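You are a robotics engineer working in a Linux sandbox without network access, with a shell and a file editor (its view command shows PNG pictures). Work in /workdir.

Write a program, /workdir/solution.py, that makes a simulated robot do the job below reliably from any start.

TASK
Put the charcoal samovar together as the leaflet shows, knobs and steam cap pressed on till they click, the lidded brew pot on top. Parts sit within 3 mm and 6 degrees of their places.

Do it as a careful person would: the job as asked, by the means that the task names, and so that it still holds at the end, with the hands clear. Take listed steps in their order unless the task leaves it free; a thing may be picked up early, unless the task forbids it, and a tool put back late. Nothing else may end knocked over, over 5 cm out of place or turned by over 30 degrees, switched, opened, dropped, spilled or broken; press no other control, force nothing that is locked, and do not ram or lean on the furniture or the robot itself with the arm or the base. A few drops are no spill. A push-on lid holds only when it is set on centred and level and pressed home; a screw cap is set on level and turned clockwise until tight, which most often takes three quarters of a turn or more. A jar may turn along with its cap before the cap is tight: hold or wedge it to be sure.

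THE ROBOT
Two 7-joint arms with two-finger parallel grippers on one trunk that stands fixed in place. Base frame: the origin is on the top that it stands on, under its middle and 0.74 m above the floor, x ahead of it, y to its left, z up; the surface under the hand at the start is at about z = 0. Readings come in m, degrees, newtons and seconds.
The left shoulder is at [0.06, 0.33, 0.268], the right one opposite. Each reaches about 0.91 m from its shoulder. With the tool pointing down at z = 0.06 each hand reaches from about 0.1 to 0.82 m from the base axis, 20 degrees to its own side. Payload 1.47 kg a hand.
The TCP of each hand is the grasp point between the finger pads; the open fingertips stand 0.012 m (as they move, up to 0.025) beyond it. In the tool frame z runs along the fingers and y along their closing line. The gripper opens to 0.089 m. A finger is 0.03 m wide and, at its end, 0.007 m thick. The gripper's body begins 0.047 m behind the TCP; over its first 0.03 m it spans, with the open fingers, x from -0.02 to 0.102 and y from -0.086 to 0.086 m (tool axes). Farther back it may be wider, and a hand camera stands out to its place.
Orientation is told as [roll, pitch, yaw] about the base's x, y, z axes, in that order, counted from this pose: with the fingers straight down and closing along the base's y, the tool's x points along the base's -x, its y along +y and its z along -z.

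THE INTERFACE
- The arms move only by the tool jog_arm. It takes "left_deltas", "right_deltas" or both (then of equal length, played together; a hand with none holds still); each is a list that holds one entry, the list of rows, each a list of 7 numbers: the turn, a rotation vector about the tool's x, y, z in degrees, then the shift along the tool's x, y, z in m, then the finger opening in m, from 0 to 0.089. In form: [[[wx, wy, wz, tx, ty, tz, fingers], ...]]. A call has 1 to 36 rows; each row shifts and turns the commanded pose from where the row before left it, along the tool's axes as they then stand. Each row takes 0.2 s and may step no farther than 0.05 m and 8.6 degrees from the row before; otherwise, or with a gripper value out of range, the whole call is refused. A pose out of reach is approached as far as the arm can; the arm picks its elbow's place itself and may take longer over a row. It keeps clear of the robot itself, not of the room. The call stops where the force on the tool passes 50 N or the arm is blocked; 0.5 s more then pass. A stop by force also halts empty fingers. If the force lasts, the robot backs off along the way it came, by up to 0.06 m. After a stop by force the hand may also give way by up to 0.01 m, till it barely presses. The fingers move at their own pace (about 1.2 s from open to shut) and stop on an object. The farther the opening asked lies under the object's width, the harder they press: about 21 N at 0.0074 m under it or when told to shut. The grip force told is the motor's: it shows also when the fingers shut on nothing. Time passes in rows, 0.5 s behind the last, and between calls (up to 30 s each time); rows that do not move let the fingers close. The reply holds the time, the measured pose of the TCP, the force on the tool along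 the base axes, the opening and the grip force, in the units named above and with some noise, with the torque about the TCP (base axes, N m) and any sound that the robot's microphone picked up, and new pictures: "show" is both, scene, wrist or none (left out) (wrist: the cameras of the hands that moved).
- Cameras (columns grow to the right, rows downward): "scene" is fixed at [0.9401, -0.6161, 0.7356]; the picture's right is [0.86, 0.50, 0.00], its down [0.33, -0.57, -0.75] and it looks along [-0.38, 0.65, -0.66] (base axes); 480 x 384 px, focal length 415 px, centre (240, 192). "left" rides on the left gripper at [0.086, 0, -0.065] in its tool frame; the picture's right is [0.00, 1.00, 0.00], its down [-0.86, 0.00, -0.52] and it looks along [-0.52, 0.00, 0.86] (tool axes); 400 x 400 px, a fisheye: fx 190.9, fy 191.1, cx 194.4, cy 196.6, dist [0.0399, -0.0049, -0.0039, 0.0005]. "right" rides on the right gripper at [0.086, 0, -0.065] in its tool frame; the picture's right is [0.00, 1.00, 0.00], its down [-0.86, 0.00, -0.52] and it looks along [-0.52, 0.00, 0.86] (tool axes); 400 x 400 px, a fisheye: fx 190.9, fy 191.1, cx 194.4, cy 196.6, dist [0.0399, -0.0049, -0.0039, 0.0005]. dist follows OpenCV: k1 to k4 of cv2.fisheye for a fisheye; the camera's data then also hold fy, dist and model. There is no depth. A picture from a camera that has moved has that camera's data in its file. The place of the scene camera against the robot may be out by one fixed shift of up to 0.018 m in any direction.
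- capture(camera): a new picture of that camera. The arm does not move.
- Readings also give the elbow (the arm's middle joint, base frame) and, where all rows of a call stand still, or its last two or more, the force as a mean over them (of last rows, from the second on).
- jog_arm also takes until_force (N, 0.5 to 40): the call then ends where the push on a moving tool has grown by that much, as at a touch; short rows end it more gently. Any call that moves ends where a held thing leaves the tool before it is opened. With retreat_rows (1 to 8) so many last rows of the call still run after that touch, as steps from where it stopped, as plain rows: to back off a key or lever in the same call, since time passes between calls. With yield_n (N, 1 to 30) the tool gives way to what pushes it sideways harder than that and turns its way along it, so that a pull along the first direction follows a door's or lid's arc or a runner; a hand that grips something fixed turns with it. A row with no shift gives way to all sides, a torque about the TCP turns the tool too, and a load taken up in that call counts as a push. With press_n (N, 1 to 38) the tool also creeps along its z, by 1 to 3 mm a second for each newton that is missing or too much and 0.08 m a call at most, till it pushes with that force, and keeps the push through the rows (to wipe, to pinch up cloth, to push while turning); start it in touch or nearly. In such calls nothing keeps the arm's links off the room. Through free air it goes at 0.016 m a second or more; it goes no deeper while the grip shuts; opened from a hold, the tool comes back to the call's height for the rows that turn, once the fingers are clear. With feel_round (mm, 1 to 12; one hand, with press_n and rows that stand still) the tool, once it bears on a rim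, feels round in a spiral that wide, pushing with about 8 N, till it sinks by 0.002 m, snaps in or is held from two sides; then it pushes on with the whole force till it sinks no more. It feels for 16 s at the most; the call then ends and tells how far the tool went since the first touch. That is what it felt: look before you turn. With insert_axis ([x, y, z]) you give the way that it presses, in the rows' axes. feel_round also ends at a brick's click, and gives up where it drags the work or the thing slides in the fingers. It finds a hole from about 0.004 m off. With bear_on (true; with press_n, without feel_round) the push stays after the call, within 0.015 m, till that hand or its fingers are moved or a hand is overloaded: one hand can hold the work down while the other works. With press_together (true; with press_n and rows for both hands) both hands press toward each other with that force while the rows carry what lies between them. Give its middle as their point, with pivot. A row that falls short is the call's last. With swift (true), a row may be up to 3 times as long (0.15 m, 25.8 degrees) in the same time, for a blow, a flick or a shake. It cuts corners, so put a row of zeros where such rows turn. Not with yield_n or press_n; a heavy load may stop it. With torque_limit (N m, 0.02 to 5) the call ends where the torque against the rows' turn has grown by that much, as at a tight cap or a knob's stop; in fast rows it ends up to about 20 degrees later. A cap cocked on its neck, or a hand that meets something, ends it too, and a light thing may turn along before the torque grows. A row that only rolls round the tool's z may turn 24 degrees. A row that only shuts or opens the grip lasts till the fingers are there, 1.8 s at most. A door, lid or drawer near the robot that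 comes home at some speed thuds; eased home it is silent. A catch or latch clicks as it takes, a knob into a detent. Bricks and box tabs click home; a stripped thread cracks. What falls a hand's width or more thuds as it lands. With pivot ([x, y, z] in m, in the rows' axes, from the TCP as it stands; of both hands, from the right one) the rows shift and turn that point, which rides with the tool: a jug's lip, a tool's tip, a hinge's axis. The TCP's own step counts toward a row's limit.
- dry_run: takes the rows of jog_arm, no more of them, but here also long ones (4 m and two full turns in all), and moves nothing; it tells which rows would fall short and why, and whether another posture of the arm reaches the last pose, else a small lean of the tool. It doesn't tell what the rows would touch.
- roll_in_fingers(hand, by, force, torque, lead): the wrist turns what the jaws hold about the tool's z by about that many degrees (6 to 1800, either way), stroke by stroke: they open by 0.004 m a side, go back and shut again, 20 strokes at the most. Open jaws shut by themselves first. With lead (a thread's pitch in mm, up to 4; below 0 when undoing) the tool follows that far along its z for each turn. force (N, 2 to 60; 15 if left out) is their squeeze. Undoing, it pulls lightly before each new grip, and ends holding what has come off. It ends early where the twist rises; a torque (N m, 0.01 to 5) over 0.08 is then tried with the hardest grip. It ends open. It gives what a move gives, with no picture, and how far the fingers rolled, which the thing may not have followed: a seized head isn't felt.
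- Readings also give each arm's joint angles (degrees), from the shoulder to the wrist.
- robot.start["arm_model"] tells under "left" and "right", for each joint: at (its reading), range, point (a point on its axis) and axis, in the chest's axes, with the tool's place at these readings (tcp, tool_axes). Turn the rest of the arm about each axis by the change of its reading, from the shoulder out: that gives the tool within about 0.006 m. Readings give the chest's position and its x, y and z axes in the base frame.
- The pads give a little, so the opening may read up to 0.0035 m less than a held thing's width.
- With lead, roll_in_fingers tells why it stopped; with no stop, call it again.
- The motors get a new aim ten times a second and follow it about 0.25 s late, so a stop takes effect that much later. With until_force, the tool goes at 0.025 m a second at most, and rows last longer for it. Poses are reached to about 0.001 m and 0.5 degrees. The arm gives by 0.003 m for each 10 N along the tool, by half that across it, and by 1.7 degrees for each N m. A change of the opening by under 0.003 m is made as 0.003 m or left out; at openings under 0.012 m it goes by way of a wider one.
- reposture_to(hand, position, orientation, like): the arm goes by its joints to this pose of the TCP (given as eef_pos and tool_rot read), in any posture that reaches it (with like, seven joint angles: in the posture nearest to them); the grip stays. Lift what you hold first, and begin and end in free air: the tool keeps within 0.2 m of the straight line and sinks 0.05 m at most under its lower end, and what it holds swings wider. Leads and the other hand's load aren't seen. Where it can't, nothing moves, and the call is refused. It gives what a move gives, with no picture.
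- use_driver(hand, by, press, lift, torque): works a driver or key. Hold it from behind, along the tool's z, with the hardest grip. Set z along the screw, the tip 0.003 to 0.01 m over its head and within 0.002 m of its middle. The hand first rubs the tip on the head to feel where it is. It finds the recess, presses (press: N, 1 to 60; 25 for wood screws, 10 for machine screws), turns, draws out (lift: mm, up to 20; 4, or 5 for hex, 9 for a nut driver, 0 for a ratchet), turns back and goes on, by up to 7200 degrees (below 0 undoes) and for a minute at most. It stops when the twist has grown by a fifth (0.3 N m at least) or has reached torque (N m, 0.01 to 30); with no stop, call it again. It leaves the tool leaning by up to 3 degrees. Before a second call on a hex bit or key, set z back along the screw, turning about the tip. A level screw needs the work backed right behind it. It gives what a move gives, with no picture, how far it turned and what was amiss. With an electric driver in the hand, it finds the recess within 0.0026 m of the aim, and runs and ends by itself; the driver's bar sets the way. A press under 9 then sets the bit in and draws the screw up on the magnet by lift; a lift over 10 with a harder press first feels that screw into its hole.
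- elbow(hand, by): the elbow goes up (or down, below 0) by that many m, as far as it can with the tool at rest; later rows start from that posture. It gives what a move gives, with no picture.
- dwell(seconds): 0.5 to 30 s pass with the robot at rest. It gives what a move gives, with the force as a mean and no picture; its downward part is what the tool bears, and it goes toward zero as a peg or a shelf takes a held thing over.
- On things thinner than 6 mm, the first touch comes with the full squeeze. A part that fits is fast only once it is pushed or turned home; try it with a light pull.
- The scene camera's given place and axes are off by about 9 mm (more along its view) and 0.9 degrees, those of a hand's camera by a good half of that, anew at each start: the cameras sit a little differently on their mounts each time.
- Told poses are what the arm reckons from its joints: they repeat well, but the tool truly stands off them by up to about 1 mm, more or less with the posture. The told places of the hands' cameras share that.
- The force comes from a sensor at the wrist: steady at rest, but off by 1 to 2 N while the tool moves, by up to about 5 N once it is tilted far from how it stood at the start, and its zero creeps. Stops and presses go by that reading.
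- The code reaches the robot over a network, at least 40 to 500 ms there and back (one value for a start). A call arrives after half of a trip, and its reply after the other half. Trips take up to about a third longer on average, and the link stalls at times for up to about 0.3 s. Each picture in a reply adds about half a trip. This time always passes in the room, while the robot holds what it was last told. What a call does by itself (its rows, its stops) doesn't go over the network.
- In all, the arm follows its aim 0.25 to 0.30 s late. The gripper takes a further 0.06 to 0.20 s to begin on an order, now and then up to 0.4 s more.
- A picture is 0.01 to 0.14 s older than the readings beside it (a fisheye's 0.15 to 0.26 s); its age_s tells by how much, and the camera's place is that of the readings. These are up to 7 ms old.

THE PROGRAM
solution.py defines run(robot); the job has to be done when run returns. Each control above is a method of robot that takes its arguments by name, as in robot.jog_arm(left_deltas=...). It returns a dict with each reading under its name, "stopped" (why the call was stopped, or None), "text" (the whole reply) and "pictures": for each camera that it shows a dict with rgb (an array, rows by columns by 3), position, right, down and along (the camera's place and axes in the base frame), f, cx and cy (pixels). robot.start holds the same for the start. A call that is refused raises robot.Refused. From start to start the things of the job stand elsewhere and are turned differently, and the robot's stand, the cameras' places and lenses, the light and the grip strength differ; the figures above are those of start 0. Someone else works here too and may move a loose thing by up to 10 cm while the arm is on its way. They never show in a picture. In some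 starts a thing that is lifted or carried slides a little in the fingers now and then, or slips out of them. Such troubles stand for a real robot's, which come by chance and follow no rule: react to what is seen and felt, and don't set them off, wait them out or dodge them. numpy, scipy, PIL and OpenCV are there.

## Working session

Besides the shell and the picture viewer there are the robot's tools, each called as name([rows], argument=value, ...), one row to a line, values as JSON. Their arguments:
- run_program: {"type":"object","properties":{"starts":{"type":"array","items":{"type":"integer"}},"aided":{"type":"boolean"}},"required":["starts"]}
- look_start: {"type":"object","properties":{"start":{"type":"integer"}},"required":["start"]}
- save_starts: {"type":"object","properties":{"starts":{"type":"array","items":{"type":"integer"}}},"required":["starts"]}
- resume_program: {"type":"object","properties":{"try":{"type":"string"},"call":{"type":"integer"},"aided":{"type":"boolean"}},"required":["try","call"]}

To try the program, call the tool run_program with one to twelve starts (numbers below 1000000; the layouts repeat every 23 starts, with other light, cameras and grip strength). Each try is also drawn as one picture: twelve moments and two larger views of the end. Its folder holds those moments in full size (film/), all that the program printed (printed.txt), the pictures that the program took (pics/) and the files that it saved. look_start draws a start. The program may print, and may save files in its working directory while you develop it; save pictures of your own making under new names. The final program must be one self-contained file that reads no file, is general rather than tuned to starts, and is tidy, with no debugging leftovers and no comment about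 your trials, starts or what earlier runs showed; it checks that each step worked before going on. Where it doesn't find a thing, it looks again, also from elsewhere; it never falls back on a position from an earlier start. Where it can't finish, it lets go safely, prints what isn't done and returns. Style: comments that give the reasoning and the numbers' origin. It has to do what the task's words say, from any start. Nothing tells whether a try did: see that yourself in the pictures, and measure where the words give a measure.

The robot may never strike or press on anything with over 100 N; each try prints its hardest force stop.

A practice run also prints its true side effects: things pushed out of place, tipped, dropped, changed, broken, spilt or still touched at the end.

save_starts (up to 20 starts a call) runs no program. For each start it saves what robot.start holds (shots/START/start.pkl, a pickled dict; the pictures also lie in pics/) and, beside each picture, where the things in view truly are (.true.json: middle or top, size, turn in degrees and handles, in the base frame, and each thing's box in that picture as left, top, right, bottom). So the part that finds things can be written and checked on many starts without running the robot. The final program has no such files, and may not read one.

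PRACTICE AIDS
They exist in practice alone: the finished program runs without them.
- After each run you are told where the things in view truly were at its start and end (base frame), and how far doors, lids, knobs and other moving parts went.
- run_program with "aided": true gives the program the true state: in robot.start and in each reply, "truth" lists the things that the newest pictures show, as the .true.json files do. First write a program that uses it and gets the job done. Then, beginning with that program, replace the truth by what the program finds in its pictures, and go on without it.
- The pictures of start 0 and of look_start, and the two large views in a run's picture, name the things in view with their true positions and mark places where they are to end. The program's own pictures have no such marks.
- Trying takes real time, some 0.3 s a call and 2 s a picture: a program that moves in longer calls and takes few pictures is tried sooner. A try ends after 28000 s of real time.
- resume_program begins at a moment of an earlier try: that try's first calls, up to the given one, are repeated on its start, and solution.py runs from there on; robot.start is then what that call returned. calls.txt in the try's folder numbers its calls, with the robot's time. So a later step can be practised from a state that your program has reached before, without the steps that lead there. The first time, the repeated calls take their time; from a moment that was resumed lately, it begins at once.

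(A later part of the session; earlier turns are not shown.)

```bash
cd /workdir && cat src/40_sight.py
```

```text
# ---------------------------------------------------------------- pictures

# Where things may lie: the part of the table top between the robot's feet and the far edge, x and y in m.
FIELD = np.array([(0.25, -0.58), (0.78, 0.52)])

# Colour clusters, measured on sample pictures under many lights. A colour is log R, log R/G and log G/B, less the
# same for the table's wood in that picture, which takes out the exposure and the colour cast.
# Each row: material, share, mean, and the lower triangle of the Cholesky factor of the scatter.
CLUSTERS = [
    (WOOD, 0.89, (0.03, -0.01, -0.01), (0.103, -0.025, 0.029, -0.010, 0.041, 0.041)),
    (WOOD, 0.11, (-0.34, 0.05, 0.03), (0.173, -0.014, 0.038, -0.019, 0.042, 0.043)),
    (FLOOR, 1.00, (-0.10, 0.17, 0.25), (0.099, -0.026, 0.030, -0.021, 0.028, 0.043)),
    (BRASS, 0.37, (-0.03, 0.06, 0.34), (0.220, -0.099, 0.057, -0.132, 0.146, 0.156)),
    (BRASS, 0.35, (-0.35, 0.26, 0.78), (0.136, -0.024, 0.092, -0.076, 0.174, 0.157)),
    (BRASS, 0.18, (-0.54, 0.29, 0.78), (0.199, -0.031, 0.098, -0.030, 0.190, 0.207)),
    (BRASS, 0.09, (-0.87, 0.50, 1.03), (0.251, -0.065, 0.104, 0.281, -0.071, 0.184)),
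    (BLACK, 0.49, (-1.11, -0.10, -0.20), (0.600, -0.032, 0.047, -0.046, 0.021, 0.053)),
    (BLACK, 0.33, (-1.19, 0.09, 0.03), (0.637, -0.047, 0.082, 0.006, 0.139, 0.113)),
    (BLACK, 0.18, (-2.02, 0.48, 0.03), (0.498, 0.125, 0.245, 0.327, -0.185, 0.122)),
    (BROWN, 0.73, (-0.56, 0.30, 0.17), (0.248, -0.108, 0.085, -0.116, 0.076, 0.103)),
    (BROWN, 0.27, (-1.00, 0.42, 0.40), (0.241, -0.078, 0.107, -0.015, 0.125, 0.194)),
    (COPPER, 0.32, (-0.23, 0.36, 0.29), (0.217, -0.175, 0.138, -0.198, 0.144, 0.075)),
    (COPPER, 0.68, (-0.27, 0.67, 0.73), (0.108, -0.019, 0.051, -0.027, 0.083, 0.075)),
    (WHITE, 0.78, (0.16, -0.16, -0.29), (0.116, -0.021, 0.032, -0.023, 0.031, 0.033)),
    (WHITE, 0.22, (-0.29, -0.04, -0.15), (0.260, -0.035, 0.062, -0.041, 0.089, 0.051)),
    (BLUE, 1.00, (-0.78, -0.13, -0.45), (0.482, 0.031, 0.137, 0.150, 0.155, 0.077)),
    (TIN, 1.00, (-1.53, -0.08, -0.11), (0.491, -0.018, 0.069, -0.019, 0.059, 0.087))]


def tones(rgb):
    """The 8 keeps the grain of dark pixels from swamping their colour."""
    red, green, blue = np.moveaxis(np.log(rgb + np.float32(8)), -1, 0)
    return np.stack([red, red - green, green - blue], -1)


def likelihoods(colours):
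    """The density of each colour under each material; the small constant stands for glints and reflections."""
    density = np.full((FLOOR + 1, len(colours)), 0.003, np.float32)
    for material, share, mean, (a, b, c, d, e, f) in CLUSTERS:
        z = (colours - np.float32(mean)) @ np.linalg.inv([(a, 0, 0), (b, c, 0), (d, e, f)]).T.astype(np.float32)
        density[material] += share / (15.7 * a * c * f) * np.exp(-0.5 * np.minimum((z * z).sum(1), 60))
    return density


def sample(image, pixels):
    """Bilinear values of an image at pixel positions of any array shape."""
    flat = pixels.reshape(-1, 2).astype(np.float32)
    grid = np.resize(flat, (len(flat) // 1024 + 1, 1024, 2)) if len(flat) else np.zeros((1, 1, 2), np.float32)
    values = cv2.remap(image, grid, None, cv2.INTER_LINEAR, borderMode=cv2.BORDER_REPLICATE)
    return values.reshape(-1, *image.shape[2:])[:len(flat)].reshape(pixels.shape[:-1] + image.shape[2:])


def lattice(low, high, step):
    """The points of a plane grid, as an array of rows by columns by (first, second coordinate)."""
    return np.stack(np.meshgrid(*(np.arange(a, b, step) for a, b in zip(low, high))), -1)


def at_height(points, z):
    return np.concatenate([points[..., :2], np.full((*points.shape[:-1], 1), z)], -1)


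class Camera:
    """How a hand camera truly sits, against where it is told to be."""

    def __init__(self):
        self.mount = Pose()


class View:
    """One picture of a hand camera, with the pose and the opening of that hand."""

    def __init__(self, picture, camera, tool, width):
        self.camera, self.tool, self.hand = camera, tool, hand_at(round(width, 4))
        u, _, vt = np.linalg.svd(np.column_stack([picture[k] for k in ('right', 'down', 'along')]))
        self.told = Pose(picture['position'], u @ vt)
        self.rgb = picture['rgb']
        self.image = self.rgb.astype(np.float32)
        self.size = np.array(self.rgb.shape[1::-1])
        self.focal = np.array([picture['f'], picture['fy']], np.float32)
        self.centre = np.array([picture['cx'], picture['cy']], np.float32)
        self.dist = [float(k) for k in picture['dist']]

    @property
    def pose(self):
        return self.told @ self.camera.mount

    def stretch(self, theta):
        k, t = self.dist, theta * theta
        return 1 + t * (k[0] + t * (k[1] + t * (k[2] + t * k[3])))

    def pixels_of(self, local):
        """Where points given in the camera's own axes appear."""
        r = np.sqrt(local[..., 0] ** 2 + local[..., 1] ** 2) + 1e-9
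        theta = np.minimum(np.arctan2(r, local[..., 2]), 1.6)
        return local[..., :2] * (theta * self.stretch(theta) / r)[..., None] * self.focal + self.centre

    def project(self, points):
        return self.pixels_of(self.pose.inv(points))

    def rays(self, pixels):
        m = (pixels - self.centre) / self.focal
        theta = r = np.maximum(np.linalg.norm(m, axis=-1, keepdims=True), 1e-12)
        for _ in range(4):
            theta = r / self.stretch(theta)
        return np.concatenate([m * np.sin(theta) / r, np.cos(theta)], -1) @ self.pose.R.T

    def shows(self, pixels):
        """The lens lights a circle of some 210 px; its rim is dim and smeared."""
        inside = (pixels > 3).all(-1) & (pixels < self.size - 4).all(-1)
        return inside & (np.linalg.norm(pixels - self.centre, axis=-1) < 200)

    def hand_depth(self, rays):
        return self.hand.cast(self.tool.inv(self.pose.p), rays @ self.tool.R)

    def depth(self, rays, things):
        """How far each ray goes before the hand or one of the things stops it."""
        return np.min([self.hand_depth(rays)] + [thing.cast(self.pose.p, rays)[0] for thing in things], 0)

    @cached_property
    def wood(self):
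        """The colour of the table: the median over the pixels that look at it, of those that could be wood."""
        pixels = lattice((0, 0), self.size, 5).reshape(-1, 2)
        rays = self.rays(pixels)
        spots = self.pose.p[:2] + rays[:, :2] * self.pose.p[2] / np.maximum(-rays[:, 2:], 0.01)
        colours = tones(sample(self.image, pixels))
        # Under any light the wood has log G/B between 0.2 and 0.5; brass lies above, white and black below.
        good = self.shows(pixels) & (abs(colours[:, 2] - 0.36) < 0.24) & (colours[:, 0] > 4)
        table = good & (spots > (0.1, -0.6)).all(1) & (spots < (0.73, 0.5)).all(1)
        return np.median(colours[table if table.sum() > 50 else good if good.any() else slice(None)], 0)


# ---------------------------------------------------------------- finding things by their colours

class Evidence:
    """What the colours in a picture say about a further thing, given those that are known.
    With a centre and a radius, only the part of the picture round that ball is used."""

    def __init__(self, view, things, centre=None, radius=None):
        self.view, self.pose = view, view.pose
        low, high = np.zeros(2), view.size
        if centre is not None:
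            outline = view.project(centre + radius * SIGHTS)
            low, high = np.clip(outline.min(0), 0, high - 2), np.clip(outline.max(0), 2, high)
        self.step = 1 if np.prod(high - low) < 150 ** 2 else 1.6
        self.corner = np.floor(low).astype(np.float32)
        pixels = lattice(self.corner, np.maximum(high, self.corner + 2), self.step)
        self.rows, self.columns = pixels.shape[:2]
        pixels = pixels.reshape(-1, 2)
        self.rays = view.rays(pixels)
        self.density = likelihoods(tones(sample(view.image, pixels)) - view.wood)
        # Where nothing is known, it is mostly wood, beyond the table the floor, and now and then anything else.
        spots = self.pose.p[0] + self.rays[:, 0] * self.pose.p[2] / np.maximum(-self.rays[:, 2], 0.01)
        self.rival = (0.6 * self.density[WOOD] + np.where(spots > 0.72, 0.4, 0.01) * self.density[FLOOR]
                      + 0.01 * self.density.sum(0) + 0.004)
        self.depth = np.where(view.shows(pixels), view.hand_depth(self.rays), 0)
        self.depth[np.isfinite(self.depth)] = 0
        for thing in things:
            self.explain(thing)

    def explain(self, thing):
        """From now on the thing hides what is behind it, and its own colour is no news in front of it."""
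        distance, material = thing.cast(self.pose.p, self.rays)
        hit = np.flatnonzero(distance < self.depth)
        self.depth[hit] = distance[hit] + 0.002
        if thing.kind is LEAFLET:  # printed in all colours
            self.rival[hit] = self.density[:, hit].max(0)
        else:
            self.rival[hit] = np.maximum(self.density[material[hit], hit], 0.3 * self.rival[hit])
        self.__dict__.pop('odds', None)

    @cached_property
    def odds(self):
        """From -1, surely not that material, to 1."""
        return (self.density - self.rival) / (self.density + self.rival)

    def read(self, local, materials):
        """The odds at points given in the camera's axes, 0 where they can't be seen, and whether they can."""
        column, row = np.moveaxis((self.view.pixels_of(local) - self.corner) / self.step + 0.5, -1, 0)
        inside = (column >= 0) & (column < self.columns) & (row >= 0) & (row < self.rows)
        index = (row.astype(int) * self.columns + column.astype(int)) * inside
        seen = inside & (np.einsum('...i,...i', local, local) < self.depth[index] ** 2)
        return self.odds[materials, index] * seen, seen


def likeness(kind, middles, turns, evidence):
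    """For each guess of where the thing's middle is and how it is turned: the odds summed over the area that it
    would cover in the pictures, and that area. Both are solid angles."""
    points, materials, shown = kind.dots
    points = (points - kind.middle).astype(np.float32)
    score, area = np.zeros((2, len(middles)))
    for e in evidence:
        sight = np.einsum('nij,ni->nj', turns, e.pose.p - middles)
        weight = shown[(sight @ SIGHTS.T).argmax(1)]
        local = points @ (turns.transpose(0, 2, 1) @ e.pose.R).astype(np.float32)
        odds, seen = e.read(local + e.pose.inv(middles).astype(np.float32)[:, None], materials)
        near = 1 / (sight * sight).sum(1)
        score += (weight * odds).sum(1) * near
        area += (weight * seen).sum(1) * near
    return score, area


def climb(kind, middles, turns, evidence, leeway, ground=None, rounds=9, keep=4):
    """Improve all guesses side by side by a pattern search whose steps shrink from the leeway, dropping the worst
    as it goes. With a ground, each guess is let down onto it. Gives things, the best first."""

    def moved(steps):
        n, tries = steps.shape[:2]
        R = Rotation.from_rotvec(steps[..., 3:].reshape(-1, 3), degrees=True).as_matrix() @ np.repeat(turns, tries, 0)
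        p = (middles[:, None] + steps[..., :3]).reshape(-1, 3)
        if ground:
            points = (kind.dots[0] - kind.middle) @ R.transpose(0, 2, 1) + p[:, None]
            p[:, 2] += (ground(points) - points[..., 2]).max(1)
        return p.reshape(n, tries, 3), R.reshape(n, tries, 3, 3), likeness(kind, p, R, evidence)[0].reshape(n, tries)

    middles, turns, scores = (a[:, 0] for a in moved(np.zeros((len(middles), 1, 6))))
    axes = np.diag(leeway)[(leeway > 0) & ((np.arange(6) != 2) | (ground is None))]
    for k in range(rounds):
        order = np.argsort(-scores)[:max(keep, int(20 * 0.65 ** k))]
        middles, turns, scores = middles[order], turns[order], scores[order]
        steps = axes * 0.78 ** k
        probes = moved(np.tile(np.vstack([steps, -steps]), (len(order), 1, 1)))
        ahead, behind = np.split(probes[2], 2, 1)
        bend = np.maximum(2 * scores[:, None] - ahead - behind, 0.5 * abs(ahead - behind) + 1e-12)
        leap = moved(((0.5 * (ahead - behind) / bend) @ steps)[:, None] * np.array([0.5, 1])[:, None])
        options = [np.concatenate([a[:, None], b, c], 1) for a, b, c in zip((middles, turns, scores), probes, leap)]
        middles, turns, scores = (a[np.arange(len(order)), options[2].argmax(1)] for a in options)
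    return [Thing(kind, Pose(middles[i] - turns[i] @ kind.middle, turns[i])) for i in np.argsort(-scores)]


def match(thing, evidence):
    """The thing's summed odds, and their mean over what should be seen of it: near 1 if it is there."""
    score, area = likeness(thing.kind, thing.middle[None], thing.pose.R[None], evidence)
    return score[0], score[0] / (area[0] + 1e-4)


# ---------------------------------------------------------------- fitting things by their edges

def outline(thing, view, others):
    """The thing's edges that show in the view: points, pixels, directions along and across, and weights."""
    shape, pose, eye = thing.kind.shape, thing.pose, view.pose.p
    points, tangents, valid = shape.edges(pose.inv(eye))
    points, tangents = pose(points[valid]), tangents[valid] @ pose.R.T
    pixels = view.project(points)
    run = (view.project(points + 0.1 * shape.spacing * tangents) - pixels) * 10
    length, distance = np.linalg.norm(run, axis=1), np.linalg.norm(points - eye, axis=1)
    keep = view.shows(pixels) & (length > 0.2)
    keep[keep] = thing.cast(eye, unit(points[keep] - eye))[0] > distance[keep] - 0.0003
    points, pixels, along, length, distance = points[keep], pixels[keep], unit(run[keep]), length[keep], distance[keep]
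    across = along[:, ::-1] * (1, -1)
    sides = [view.rays(pixels + s * across) for s in (-1.5, 1.5)]
    keep = np.minimum(*(view.depth(rays, others) for rays in sides)) > distance - 0.001
    # An edge between two materials is sure to show; one within a material only by the shading.
    border = np.not_equal(*(thing.cast(eye, rays)[1] for rays in sides))
    weights = np.minimum(length, 1.5) / 1.5 * np.where(border, 1, 0.25)
    return points[keep], pixels[keep], along[keep], across[keep], weights[keep]


def find_edges(view, pixels, along, across, reach):
    """The offset (px) of the nearby colour step across each model edge, and how clear it is, from 0 to 1."""
    offsets = np.arange(-reach - 1.25, reach + 1.3, 0.5)
    line = pixels[:, None] + offsets[:, None] * across[:, None]
    profile = sum(sample(view.image, line + k * along[:, None]) for k in (-1, 0, 1)) / 3
    step = np.linalg.norm(profile[:, 3:] - profile[:, :-3], axis=2)
    offsets = offsets[2:-3] + 0.25
    before, here, after = step[:, :-2], step[:, 1:-1], step[:, 2:]
    peaks = here * (here >= before) * (here > after)
    best = np.arange(len(step)), (peaks * np.exp(-0.85 * (offsets / reach) ** 2)).argmax(1)
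    fine = 0.25 * (before - after)[best] / np.minimum((before - 2 * here + after)[best], -1e-6)
    # Grain gives steps of up to some 10 grey levels; 35 is a plain edge.
    return offsets[best[1]] + np.clip(fine, -0.25, 0.25), np.minimum(peaks[best] / 35, 1) * (peaks[best] > 10)


def support(thing, views, others):
    """The share of the thing's edges that lie on edges in the pictures, and how much edge (px) was in view."""
    found = total = 0.0
    for view in views:
        _, pixels, along, across, weights = outline(thing, view, others)
        offsets, clarity = find_edges(view, pixels, along, across, 2)
        found += (weights * clarity * np.exp(-0.5 * (offsets / 0.7) ** 2)).sum()
        total += weights.sum()
    return found / (total + 1), 1.5 * total


def fit(thing, views, others, leeway, reaches=(4, 3, 2, 1.5), axes=np.eye(3), calibrate=False):
    """The thing moved so that its edges lie on those in the pictures. leeway tells how far it may well be off,
    along (m) and about (degrees) the axes. With calibrate, the mounts of the cameras are corrected as well."""
    thing = Thing(thing.kind, thing.pose)
    cameras = list(dict.fromkeys(view.camera for view in views)) if calibrate else []
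    # The mounts are said to be off by about 5 mm and half a degree.
    prior = np.maximum(np.concatenate([leeway] + [[0.006] * 3 + [0.8] * 3] * len(cameras)), 1e-7)
    gone = np.zeros(len(prior))
    for reach in reaches:
        slopes, errors, weights = [], [], []
        for view in views:
            points, pixels, along, across, weight = outline(thing, view, others)
            offsets, clarity = find_edges(view, pixels, along, across, reach)
            pull = np.column_stack([((view.project(points + 1e-5 * d) - pixels) * across).sum(1) for d in np.eye(3)]) * 1e5
            slope = [pull @ axes, np.radians(np.cross(points - thing.middle, pull)) @ axes]
            for camera in cameras:
                own = -view.told.R * (camera is view.camera)
                slope += [pull @ own, np.radians(np.cross(points - view.pose.p, pull)) @ own]
            slopes.append(np.hstack(slope) * prior)
            errors.append(offsets)
            weights.append(weight * clarity ** 2)
        slope, error, weight = np.vstack(slopes), np.concatenate(errors), np.concatenate(weights)
        scale, step = max(0.5, reach / 3), np.zeros(len(prior))
        for _ in range(6):
            # Geman-McClure weights drop the wrong edges; neighbours err together, so four count as one.
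            w = weight / (1 + ((error - slope @ step) / scale) ** 2) ** 2 / (4 * scale ** 2)
            step = np.linalg.solve((slope.T * w) @ slope + np.eye(len(prior)), (slope.T * w) @ error - gone)
        gone += step
        step = (step * prior).reshape(-1, 6)
        thing.pose = thing.pose.nudged((step[0].reshape(2, 3) @ axes.T).ravel(), thing.kind.middle)
        for camera, change in zip(cameras, step[1:]):
            camera.mount = camera.mount.nudged(change)
    return thing
```

```bash
cd /workdir && cat src/45_find.py; cat tmp/harness.py; cat tmp/lg.py
```

```text
# ---------------------------------------------------------------- finding the things

def level(shift, twist):
    """The leeway of a thing that stands upright at a known height."""
    return np.array([shift, shift, 0, 0, 0, twist], float)


def loose(shift, twist):
    return np.array([shift] * 3 + [twist] * 3, float)


def find_standing(kind, evidence, low, high, step, yaws):
    """The best place for a thing that stands on the table, from a grid of places and the yaws."""
    spots = at_height(lattice(low, high, step).reshape(-1, 2), kind.middle[2])
    middles = np.repeat(spots, len(yaws), 0)
    turns = np.tile([turn(Z * yaw) for yaw in yaws], (len(spots), 1, 1))
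    return climb(kind, middles, turns, evidence, level(0.6 * step, 6 * (len(yaws) > 1)), keep=1)[0]


def spun(thing, yaw):
    """The thing turned about its own axis."""
    return Thing(thing.kind, thing.pose @ Pose(R=turn(Z * yaw)))


def find_samovar(kind, views, others, near, calibrate=False):
    """The samovar, as far as it is built, within a good 10 cm of a place. With calibrate, the mounts of the cameras
    are corrected on it. The round body comes first, since the thin forks can't be matched till all else is right."""
    evidence = [Evidence(view, others) for view in views]
    body = find_standing(BODY if calibrate else kind, evidence, near[:2] - 0.12, near[:2] + 0.13, 0.02, [0])
    body = fit(Thing(BODY, body.pose), views, others, level(0.02, 0), (16, 12, 10, 8, 6, 5, 4, 3), calibrate=calibrate)
    evidence = [Evidence(view, others, body.middle, kind.radius) for view in views]
    samovar = max((spun(Thing(kind, body.pose), yaw) for yaw in range(0, 360, 2)), key=lambda s: match(s, evidence))
    return fit(samovar, views, others, level(0.005, 3), (5, 4, 3, 2, 2, 1.5, 1.5), calibrate=calibrate)


def find_leaflet(evidence, others):
    """It stands between the arms and faces away from the robot."""
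    leaflet = find_standing(LEAFLET, evidence, (0.12, -0.2), (0.36, 0.2), 0.04, range(60, 121, 15))
    # Its printed frame makes rival edges, so the fit is begun from several places.
    views = [e.view for e in evidence]
    fits = [fit(Thing(LEAFLET, leaflet.pose.nudged(np.array([x, y, 0, 0, 0, yaw]))), views, others, level(0.03, 8),
                (12, 8, 5, 3, 2)) for x, y, yaw in ((0, 0, 0), (0.01, 0.02, 4), (0.01, -0.02, -4))]
    return max(fits, key=lambda thing: support(thing, views, others)[0])


def find_boards(evidence, others):
    """Wood on wood shows by its edges alone: the pictures are laid flat on the table, and on either side of
    the robot the rectangle with the clearest four sides is a board."""
    cell, views, boards = 0.002, [e.view for e in evidence], []
    for side in (-1, 1):
        corner = np.array([0.52 - 0.32, side * 0.27 - 0.32])
        points = at_height(lattice(corner, corner + 0.639, cell), BOARD_TOP * MM)
        slopes, count = 0, 0
        for e in evidence:
            seen = ndimage.binary_erosion(e.read(e.pose.inv(points), WOOD)[1], iterations=2)[..., None]
            flat = tones(sample(e.view.image, e.view.project(points)))
            slopes, count = slopes + np.stack(np.gradient(flat, axis=(1, 0))) * seen, count + seen
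        slopes = np.clip(slopes / (count + 0.5), -0.06, 0.06).astype(np.float32)
        size, best = slopes.shape[1:3], (-1, None)
        half = np.round(np.array(BOARD_HALF) * MM / cell).astype(int)
        for yaw in np.arange(0, 180, 1.5):
            warp = cv2.getRotationMatrix2D((size[1] / 2, size[0] / 2), yaw, 1)
            score = 0
            for k, normal in enumerate(turn(Z * yaw).T[:2]):
                across = cv2.warpAffine(np.float32(normal[0] * slopes[0] + normal[1] * slopes[1]), warp, size)
                window = (1, 2 * half[1]) if k == 0 else (2 * half[0], 1)
                clear = np.linalg.norm(cv2.blur(across, window, borderType=cv2.BORDER_CONSTANT), axis=2) ** 0.5
                score = score + np.roll(clear, half[k], 1 - k) + np.roll(clear, -half[k], 1 - k)
            score[:half[1]] = score[-half[1]:] = score[:, :half[0]] = score[:, -half[0]:] = 0
            row, column = np.unravel_index(score.argmax(), size)
            spot = corner + cell * cv2.invertAffineTransform(warp) @ (column, row, 1)
            best = max(best, (score.max(), Pose([*spot, 0], turn(Z * yaw))), key=lambda b: b[0])
        boards.append(fit(Thing(BOARD, best[1]), views, others, level(0.003, 1), (3, 2)))
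    return boards


def find_fixtures(boards, views, others):
    """The holders and rails are on one of the boards, one way round or the other."""
    guesses = [spun(Thing(FIXTURES, board.pose), yaw) for board in boards for yaw in (0, 180)]
    return max(guesses, key=lambda guess: support(guess, views, others)[0])


def rest_turns(kind):
    """Ways in which a part may be turned to start a search from: upright, upside down and lying."""
    tips = [np.eye(3)] + [turn(X * 180)] * (not kind.reversible)
    turns = [tip @ turn(Z * yaw) for tip in tips for yaw in range(0, kind.period or 1, 20)]
    return np.array(turns + [turn(Z * yaw) @ turn(X * 90) @ turn(Z * roll)
                             for yaw in range(0, 180 if kind.reversible else 360, 20)
                             for roll in range(0, kind.period or 1, 45)])


def search(kind, spot, evidence, shift, ground):
    """The ways in which a part may lie near the spot, by colour, the best first."""
    turns = rest_turns(kind)
    spots = spot + shift * np.array([(0, 0, 0), X, Y, -X, -Y])
    return climb(kind, np.repeat(spots, len(turns), 0), np.tile(turns, (len(spots), 1, 1)), evidence,
                 loose(shift, 14), ground)


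def sightings(kind, evidence, count):
    """The places where most pictures agree on the part's colour, at the heights where its middle can be."""
    cell, found = 0.004, []
    material = np.bincount(kind.dots[1], kind.dots[2].sum(0)).argmax()
    standing = kind.high[2] - kind.middle[2]
    for z in {round(floor + height, 2) for floor in (0, BOARD_TOP * MM) for height in (min(kind.high[1], standing), standing)}:
        points = at_height(lattice(*FIELD, cell), z)
        odds, seen = np.sum([e.read(e.pose.inv(points).astype(np.float32), material) for e in evidence], 0)
        # A patch of the part's own size counts, a wider field of its colour does not.
        votes, size = np.maximum(odds + 0.5 * seen, 0) / (seen + 3), min(kind.high[1], 0.025) / cell
        votes = ndimage.gaussian_filter(votes, 0.5 * size) - ndimage.gaussian_filter(votes, 2.5 * size)
        peaks = (votes == ndimage.maximum_filter(votes, 7)) & (votes > 0.05)
        found += zip(votes[peaks], points[peaks])
    best = []
    for vote, point in sorted(found, key=lambda f: -f[0]):
        if len(best) < count and all(span(point, other) > 0.015 for _, other in best):
            best.append((vote, point))
    return best


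def merit(thing, evidence, others):
    """How well the pictures bear the thing out, by its edges and its colours: over 0.4 if it is there."""
    return support(thing, [e.view for e in evidence], others)[0] * np.clip(match(thing, evidence)[1] / 0.3, 0, 1)


def find_part(kind, evidence, others, ground, ruled_out):
    """The part at the best of its sightings, or None."""
    best, most = None, 0.3
    for vote, spot in sightings(kind, evidence, 6 + len(ruled_out)):
        if any(span(spot, other) < 0.012 for other in ruled_out):
            continue
        near = [e for e in evidence if e.view.shows(e.view.project(spot))]
        part = search(kind, spot, near, 0.002 + 0.2 * kind.radius, ground)[0]
        if match(part, near)[1] > 0.1:
            part = fit(part, [e.view for e in near], others, loose(0.003, 8), (3, 2, 1.5))
            if (value := merit(part, near, others) + 0.5 * vote) > most:
                best, most = part, value
        if most > 0.85:
            break
    return best


def turned_about_middle(thing, R):
    return Thing(thing.kind, thing.pose.nudged(np.r_[0, 0, 0, turn_of(R)], thing.kind.middle))


def difference(thing, pose):
    """How far (m) and by how many degrees the thing is off a pose, its symmetries allowed for."""
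    kind, R = thing.kind, pose.R.T @ thing.pose.R
    tilt = angle(R[:, 2], Z)
    if kind.period:
        tilt = min(np.linalg.norm(turn_of(R @ turn(Z * yaw))) for yaw in range(0, 360, kind.period))
    return np.linalg.norm(thing.middle - pose(kind.middle)), min(tilt, 180 - tilt) if kind.reversible else tilt


def with_pins_found(lid, views, others):
    """The lid turned so that its pins and vent, brass on brass and too small for colour, lie on edges."""
    yaws = np.arange(0, 360, 2)
    shares = [support(spun(Thing(PINS, lid.pose), yaw), views, others + [lid])[0] for yaw in yaws]
    return spun(lid, yaws[np.argmax(shares)])


def let_down(part, ground):
    """A part that is nearly on end stands exactly so, and one that is nearly on the ground rests on it."""
    end = Z * np.sign(part.pose.axis[2])
    if angle(part.pose.axis, end) < 10:
        part = turned_about_middle(part, swing(part.pose.axis, end))
    gap = (part.cloud[:, 2] - ground(part.cloud)).min()
    return Thing(part.kind, part.pose.shifted(-Z * gap * (abs(gap) < 0.0025)))


def examine(guess, views, others, ground):
    """How a part lies that is thought to be near the guess, from close views; and the merit of that."""
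    kind, aloft = guess.kind, guess.cloud[:, 2].min() > 0.05
    evidence = [Evidence(view, others, guess.middle, 1.5 * kind.radius + 0.015) for view in views]
    finds = search(kind, guess.middle, evidence, 0.002 + 0.2 * kind.radius, None if aloft else ground)
    # Colour hardly tells one end from the other, and of the chunky knobs and cap not even where the axis is.
    options = finds + [turned_about_middle(found, turn(found.pose.R[:, 1] * 180)) for found in finds]
    if kind in (KNOB, CAP):
        options += [turned_about_middle(finds[0], R @ finds[0].pose.R.T) for R in rest_turns(kind)]
    guesses = []
    for option in options:
        if all(difference(option, other.pose)[1] > 25 for other in guesses):
            guesses.append(option)
    if kind is POT:
        guesses.append(spun(guesses[0], 180))

    def worth(thing):
        return support(thing, views, others)[0] + 0.5 * match(thing, evidence)[1]

    part = max((fit(start, views, others, loose(0.003, 10), (5, 4, 3, 2, 1.5)) for start in guesses + [guess]), key=worth)
    if kind is LID:
        part = fit(with_pins_found(part, views, others), views, others, loose(0.001, 2), (2, 1.5))
    resting = fit(let_down(part, ground), views, others, level(0.002, 3), (2, 1.5))
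    part = resting if worth(resting) > worth(part) - 0.04 else part
    # A round part is counted as turned so that its y axis is level, which gives it a level closing line.
    return part if kind.period else spun(part, bearing(part.pose.R[2])), merit(part, evidence, others)


def find_load(held, view, others):
    """Where a part sits in the fingers. The pads fix it along the closing line, but it may have slid and turned
    in their plane; a slide is believed only if it fits clearly better."""
    tool = view.tool
    leeway = np.array([0.002, 0.0003, 0.002, 0.5, 4, 3 * (held.kind.period == 360)])
    options = []
    for sink, twist in product((0, 0.005), (0, -9, 9)):
        slid = tool @ (tool.inv @ held.pose).nudged(np.r_[-sink * tool.R[2] * (1, 0, 1), 0, twist, 0],
                                                    held.pose.inv(tool(Z * 0.015)))
        part = fit(Thing(held.kind, slid), [view], others, leeway, axes=tool.R)
        options.append((support(part, [view], others)[0] - 0.06 * bool(sink or twist), part))
    return max(options, key=lambda option: option[0])[::-1]


# ================================================================ development harness (not part of the final program)
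import pickle as _pickle, time as _time, traceback as _tb
np.set_printoptions(precision=1, suppress=True, linewidth=200)
_KIND = {'ring lid': LID, 'samovar crown': CROWN, 'brew pot lid': POT_LID, 'little brew pot': POT, 'wooden grip': GRIP,
         'copper flue': FLUE, 'steam cap': CAP, 'black lid knob': KNOB, 'tap key': KEY, 'charcoal samovar': SAMOVAR,
         'samovar leaflet': LEAFLET, 'polishing board': BOARD, 'drying board': BOARD}


class _Spy:
    def __init__(s, robot):
        s.r, s.Refused, s.log, s.truth, s.n, s.pics = robot, robot.Refused, [], [], 0, 0
        s.start = robot.start
        s.log.append(('start', {}, s.slim(robot.start)))
        s.t = 0

    def slim(s, r):
        r = dict(r)
        if r.get('pictures'):
            r['pictures'] = {k: {**p, 'rgb': cv2.imencode('.png', p['rgb'])[1]} for k, p in r['pictures'].items()}
        return r

    def __getattr__(s, name):
        def call(**a):
            s.n += 1
            try:
                r = getattr(s.r, name)(**a)
            except s.Refused as e:
                s.log.append((name, a, str(e)))
                raise
            s.log.append((name, a, s.slim(r)))
            s.t = r.get('t') or s.t
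            if name == 'capture':
                s.truth = r.get('truth') or []
                s.pics += 1
            if r.get('heard'):
                _say('HEARD', r['heard'])
            return r
        return call


def _say(*a):
    print(f'[{_spy.n:4d} {_spy.t:5.0f}s]', *a)


def _vs(thing):
    """belief minus truth"""
    kind = thing.kind
    us = [u for u in _spy.truth if _KIND.get(u['name']) is kind]
    if not us:
        return 'truth?'
    mid = thing.pose([0, -0.0284, 0.075]) if kind is SAMOVAR else thing.middle
    u = min(us, key=lambda u: np.linalg.norm(u['centre'] - mid))
    txt = f"d{(mid - u['centre']) * 1e3}"
    if kind is GRIP:
        return txt + f" yaw{(bearing(thing.pose.axis) - u['yaw']) % 180 - 90:.1f} tilt {90 - angle(thing.pose.axis, Z):.1f}"
    tl = angle(thing.pose.axis, Z)
    if tl > 0.1 or u['tilt']:
        txt += f" tilt {tl:.1f}/{u['tilt']}"
    if kind.period:
        txt += f" yaw{(bearing(thing.pose.R[:, 0]) - u['yaw'] + kind.period / 2) % kind.period - kind.period / 2:.1f}"
    return txt


def _wrap(owner, name, after):
    get = (lambda: globals()[name]) if owner is None else (lambda: getattr(owner, name))
    f = get()
    static = owner is not None and isinstance(owner.__dict__[name], staticmethod)

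    def g(*a, **k):
        r = f(*a, **k)
        try:
            after(r, *a, **k)
        except Exception as e:
            print('harness', name, repr(e))
        return r
    if owner is None:
        globals()[name] = g
    else:
        setattr(owner, name, staticmethod(g) if static else g)


_lean = lambda R: round(angle(R[:, 2], -Z))
_last = {}
_wrap(Job, 'bears_out', lambda r, s, v, o: _last.update(b=[np.round(support(t, v, h), 2).tolist() for t, h in ((s, o), (Thing(FITTINGS, s.pose), o + [s]))]))
_wrap(Job, 'calibrate', lambda r, j, arm: _say('calibrated', arm.name, arm.camera.mount.p * 1e3, turn_of(arm.camera.mount.R), _last['b'], _vs(j.scene.samovar)))
_wrap(Job, 'take_bearings', lambda r, j: [_say('  ', t.kind.name, t.middle * 1e3, 'tilt', round(angle(t.pose.axis, Z)), 'yaw', round(bearing(t.pose.R[:, 0]))) for t in j.scene.things()])
_wrap(None, 'examine', lambda r, g, v, o, gr: _say('examine', g.kind.name, r[0].middle * 1e3, 'merit %.2f' % r[1], _vs(r[0]), 'sam', _last['b']))
_wrap(Job, 'seek', lambda r, j, *a: _say('SOUGHT', r.kind.name, r.middle * 1e3))
_wrap(Job, 'refind_samovar', lambda r, j: _say('REFOUND', j.scene.samovar.pose.p * 1e3, _last['b'], _vs(j.scene.samovar)))
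_wrap(Job, 'choose', lambda r, j, *a: _say('plan', r[0].kind.name, 'ASIDE tilt %d' % angle(r[1].placing.pose.axis, Z) if r[2] else 'seat', r[1].arm.name, 'cost %.1f' % r[1].cost, 'lean', _lean((r[0].pose @ r[1].grasp.pose).R), _lean((r[1].placing.pose @ r[1].grasp.pose).R), 'w', r[1].grasp.width * 1e3, 'open', round(r[1].opening * 1e3), round(r[1].placing.opening * 1e3), 'gcost %.2f' % r[1].grasp.cost))
_wrap(Job, 'take', lambda r, j, p, pl: _say('  taken', 'w %.1f' % (pl.arm.width * 1e3), 'grip', pl.arm.read('gripper_force'), 'hover', _vs(p)))
_wrap(None, 'find_load', lambda r, h, v, o: _say('  load', 'share %.2f' % r[1], 'moved', (r[0].middle - h.middle) @ v.tool.R * 1e3, turn_of(r[0].pose.R @ h.pose.R.T) @ v.tool.R, _vs(r[0])))
_wrap(Job, 'track_samovar', lambda r, j, v, o: _say('  track', r, _last['b'], _vs(j.scene.samovar)))
_wrap(Arm, 'move', lambda r, a, g, step=0.03, touch=None: r and _say('    touch', touch, 'short by', (a.pose.p - g.p) * 1e3, 'F', a.read('ft_force')))
_wrap(Job, 'sits', lambda r, j, p, s: difference(p, j.seat_of(s))[0] < 0.02 and _say('  sits', r, j.scene.samovar.pose.R.T @ (p.middle - j.seat_of(s)(p.kind.middle)) * 1e3, 'deg %.1f' % difference(p, j.seat_of(s))[1], _vs(p)))
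_wrap(Job, 'advance', lambda r, j, s, a: r and _say('DONE', s.kind.name, 'attempt', a, 'cpu %.0f' % _time.process_time()))
_run = run


def run(robot):
    global _spy
    _spy = _Spy(robot)
    try:
        _run(_spy)
    except Exception:
        print(_tb.format_exc())
    finally:
        _say('END pictures', _spy.pics, 'cpu %.0f' % _time.process_time())
        if type(robot).__name__ != 'Replay':
            _pickle.dump(_spy.log, open('log.pkl', 'wb'))
from dv import *
import glob
def log_of(run): return pickle.load(open(glob.glob(f'/workdir/runs/{run}*')[0]+'/log.pkl','rb'))
def show(L,a,b):
    for n in range(a,b+1):
        name,args,r=L[n]
        if isinstance(r,str): print(n,name,'REFUSED',r); continue
        if name=='capture': print(n,'capture',args); continue
        h=args.get('hand') or ('left' if 'left_deltas' in args else 'right'); rows=np.array(args.get(h+'_deltas',[[[0]*7]])[0])
        print(n,name[:4],h[0],len(rows),rows[:,3:6].sum(0)*1e3,'op',round(rows[-1,6]*1e3),{k:v for k,v in args.items() if k in('until_force','press_n')},'t',round(r['t'],1),np.array(r[h+'_eef_pos'])*1e3,'F',np.array(r[h+'_ft_force']),'w',round(r[h+'_grip_width']*1e3,1),r.get('heard') or '',str(r['stopped'])[:150])
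if __name__=='__main__':
    L=log_of(sys.argv[1]); 
    for a in sys.argv[2:]: show(L,*map(int,a.split('-'))); print()
```

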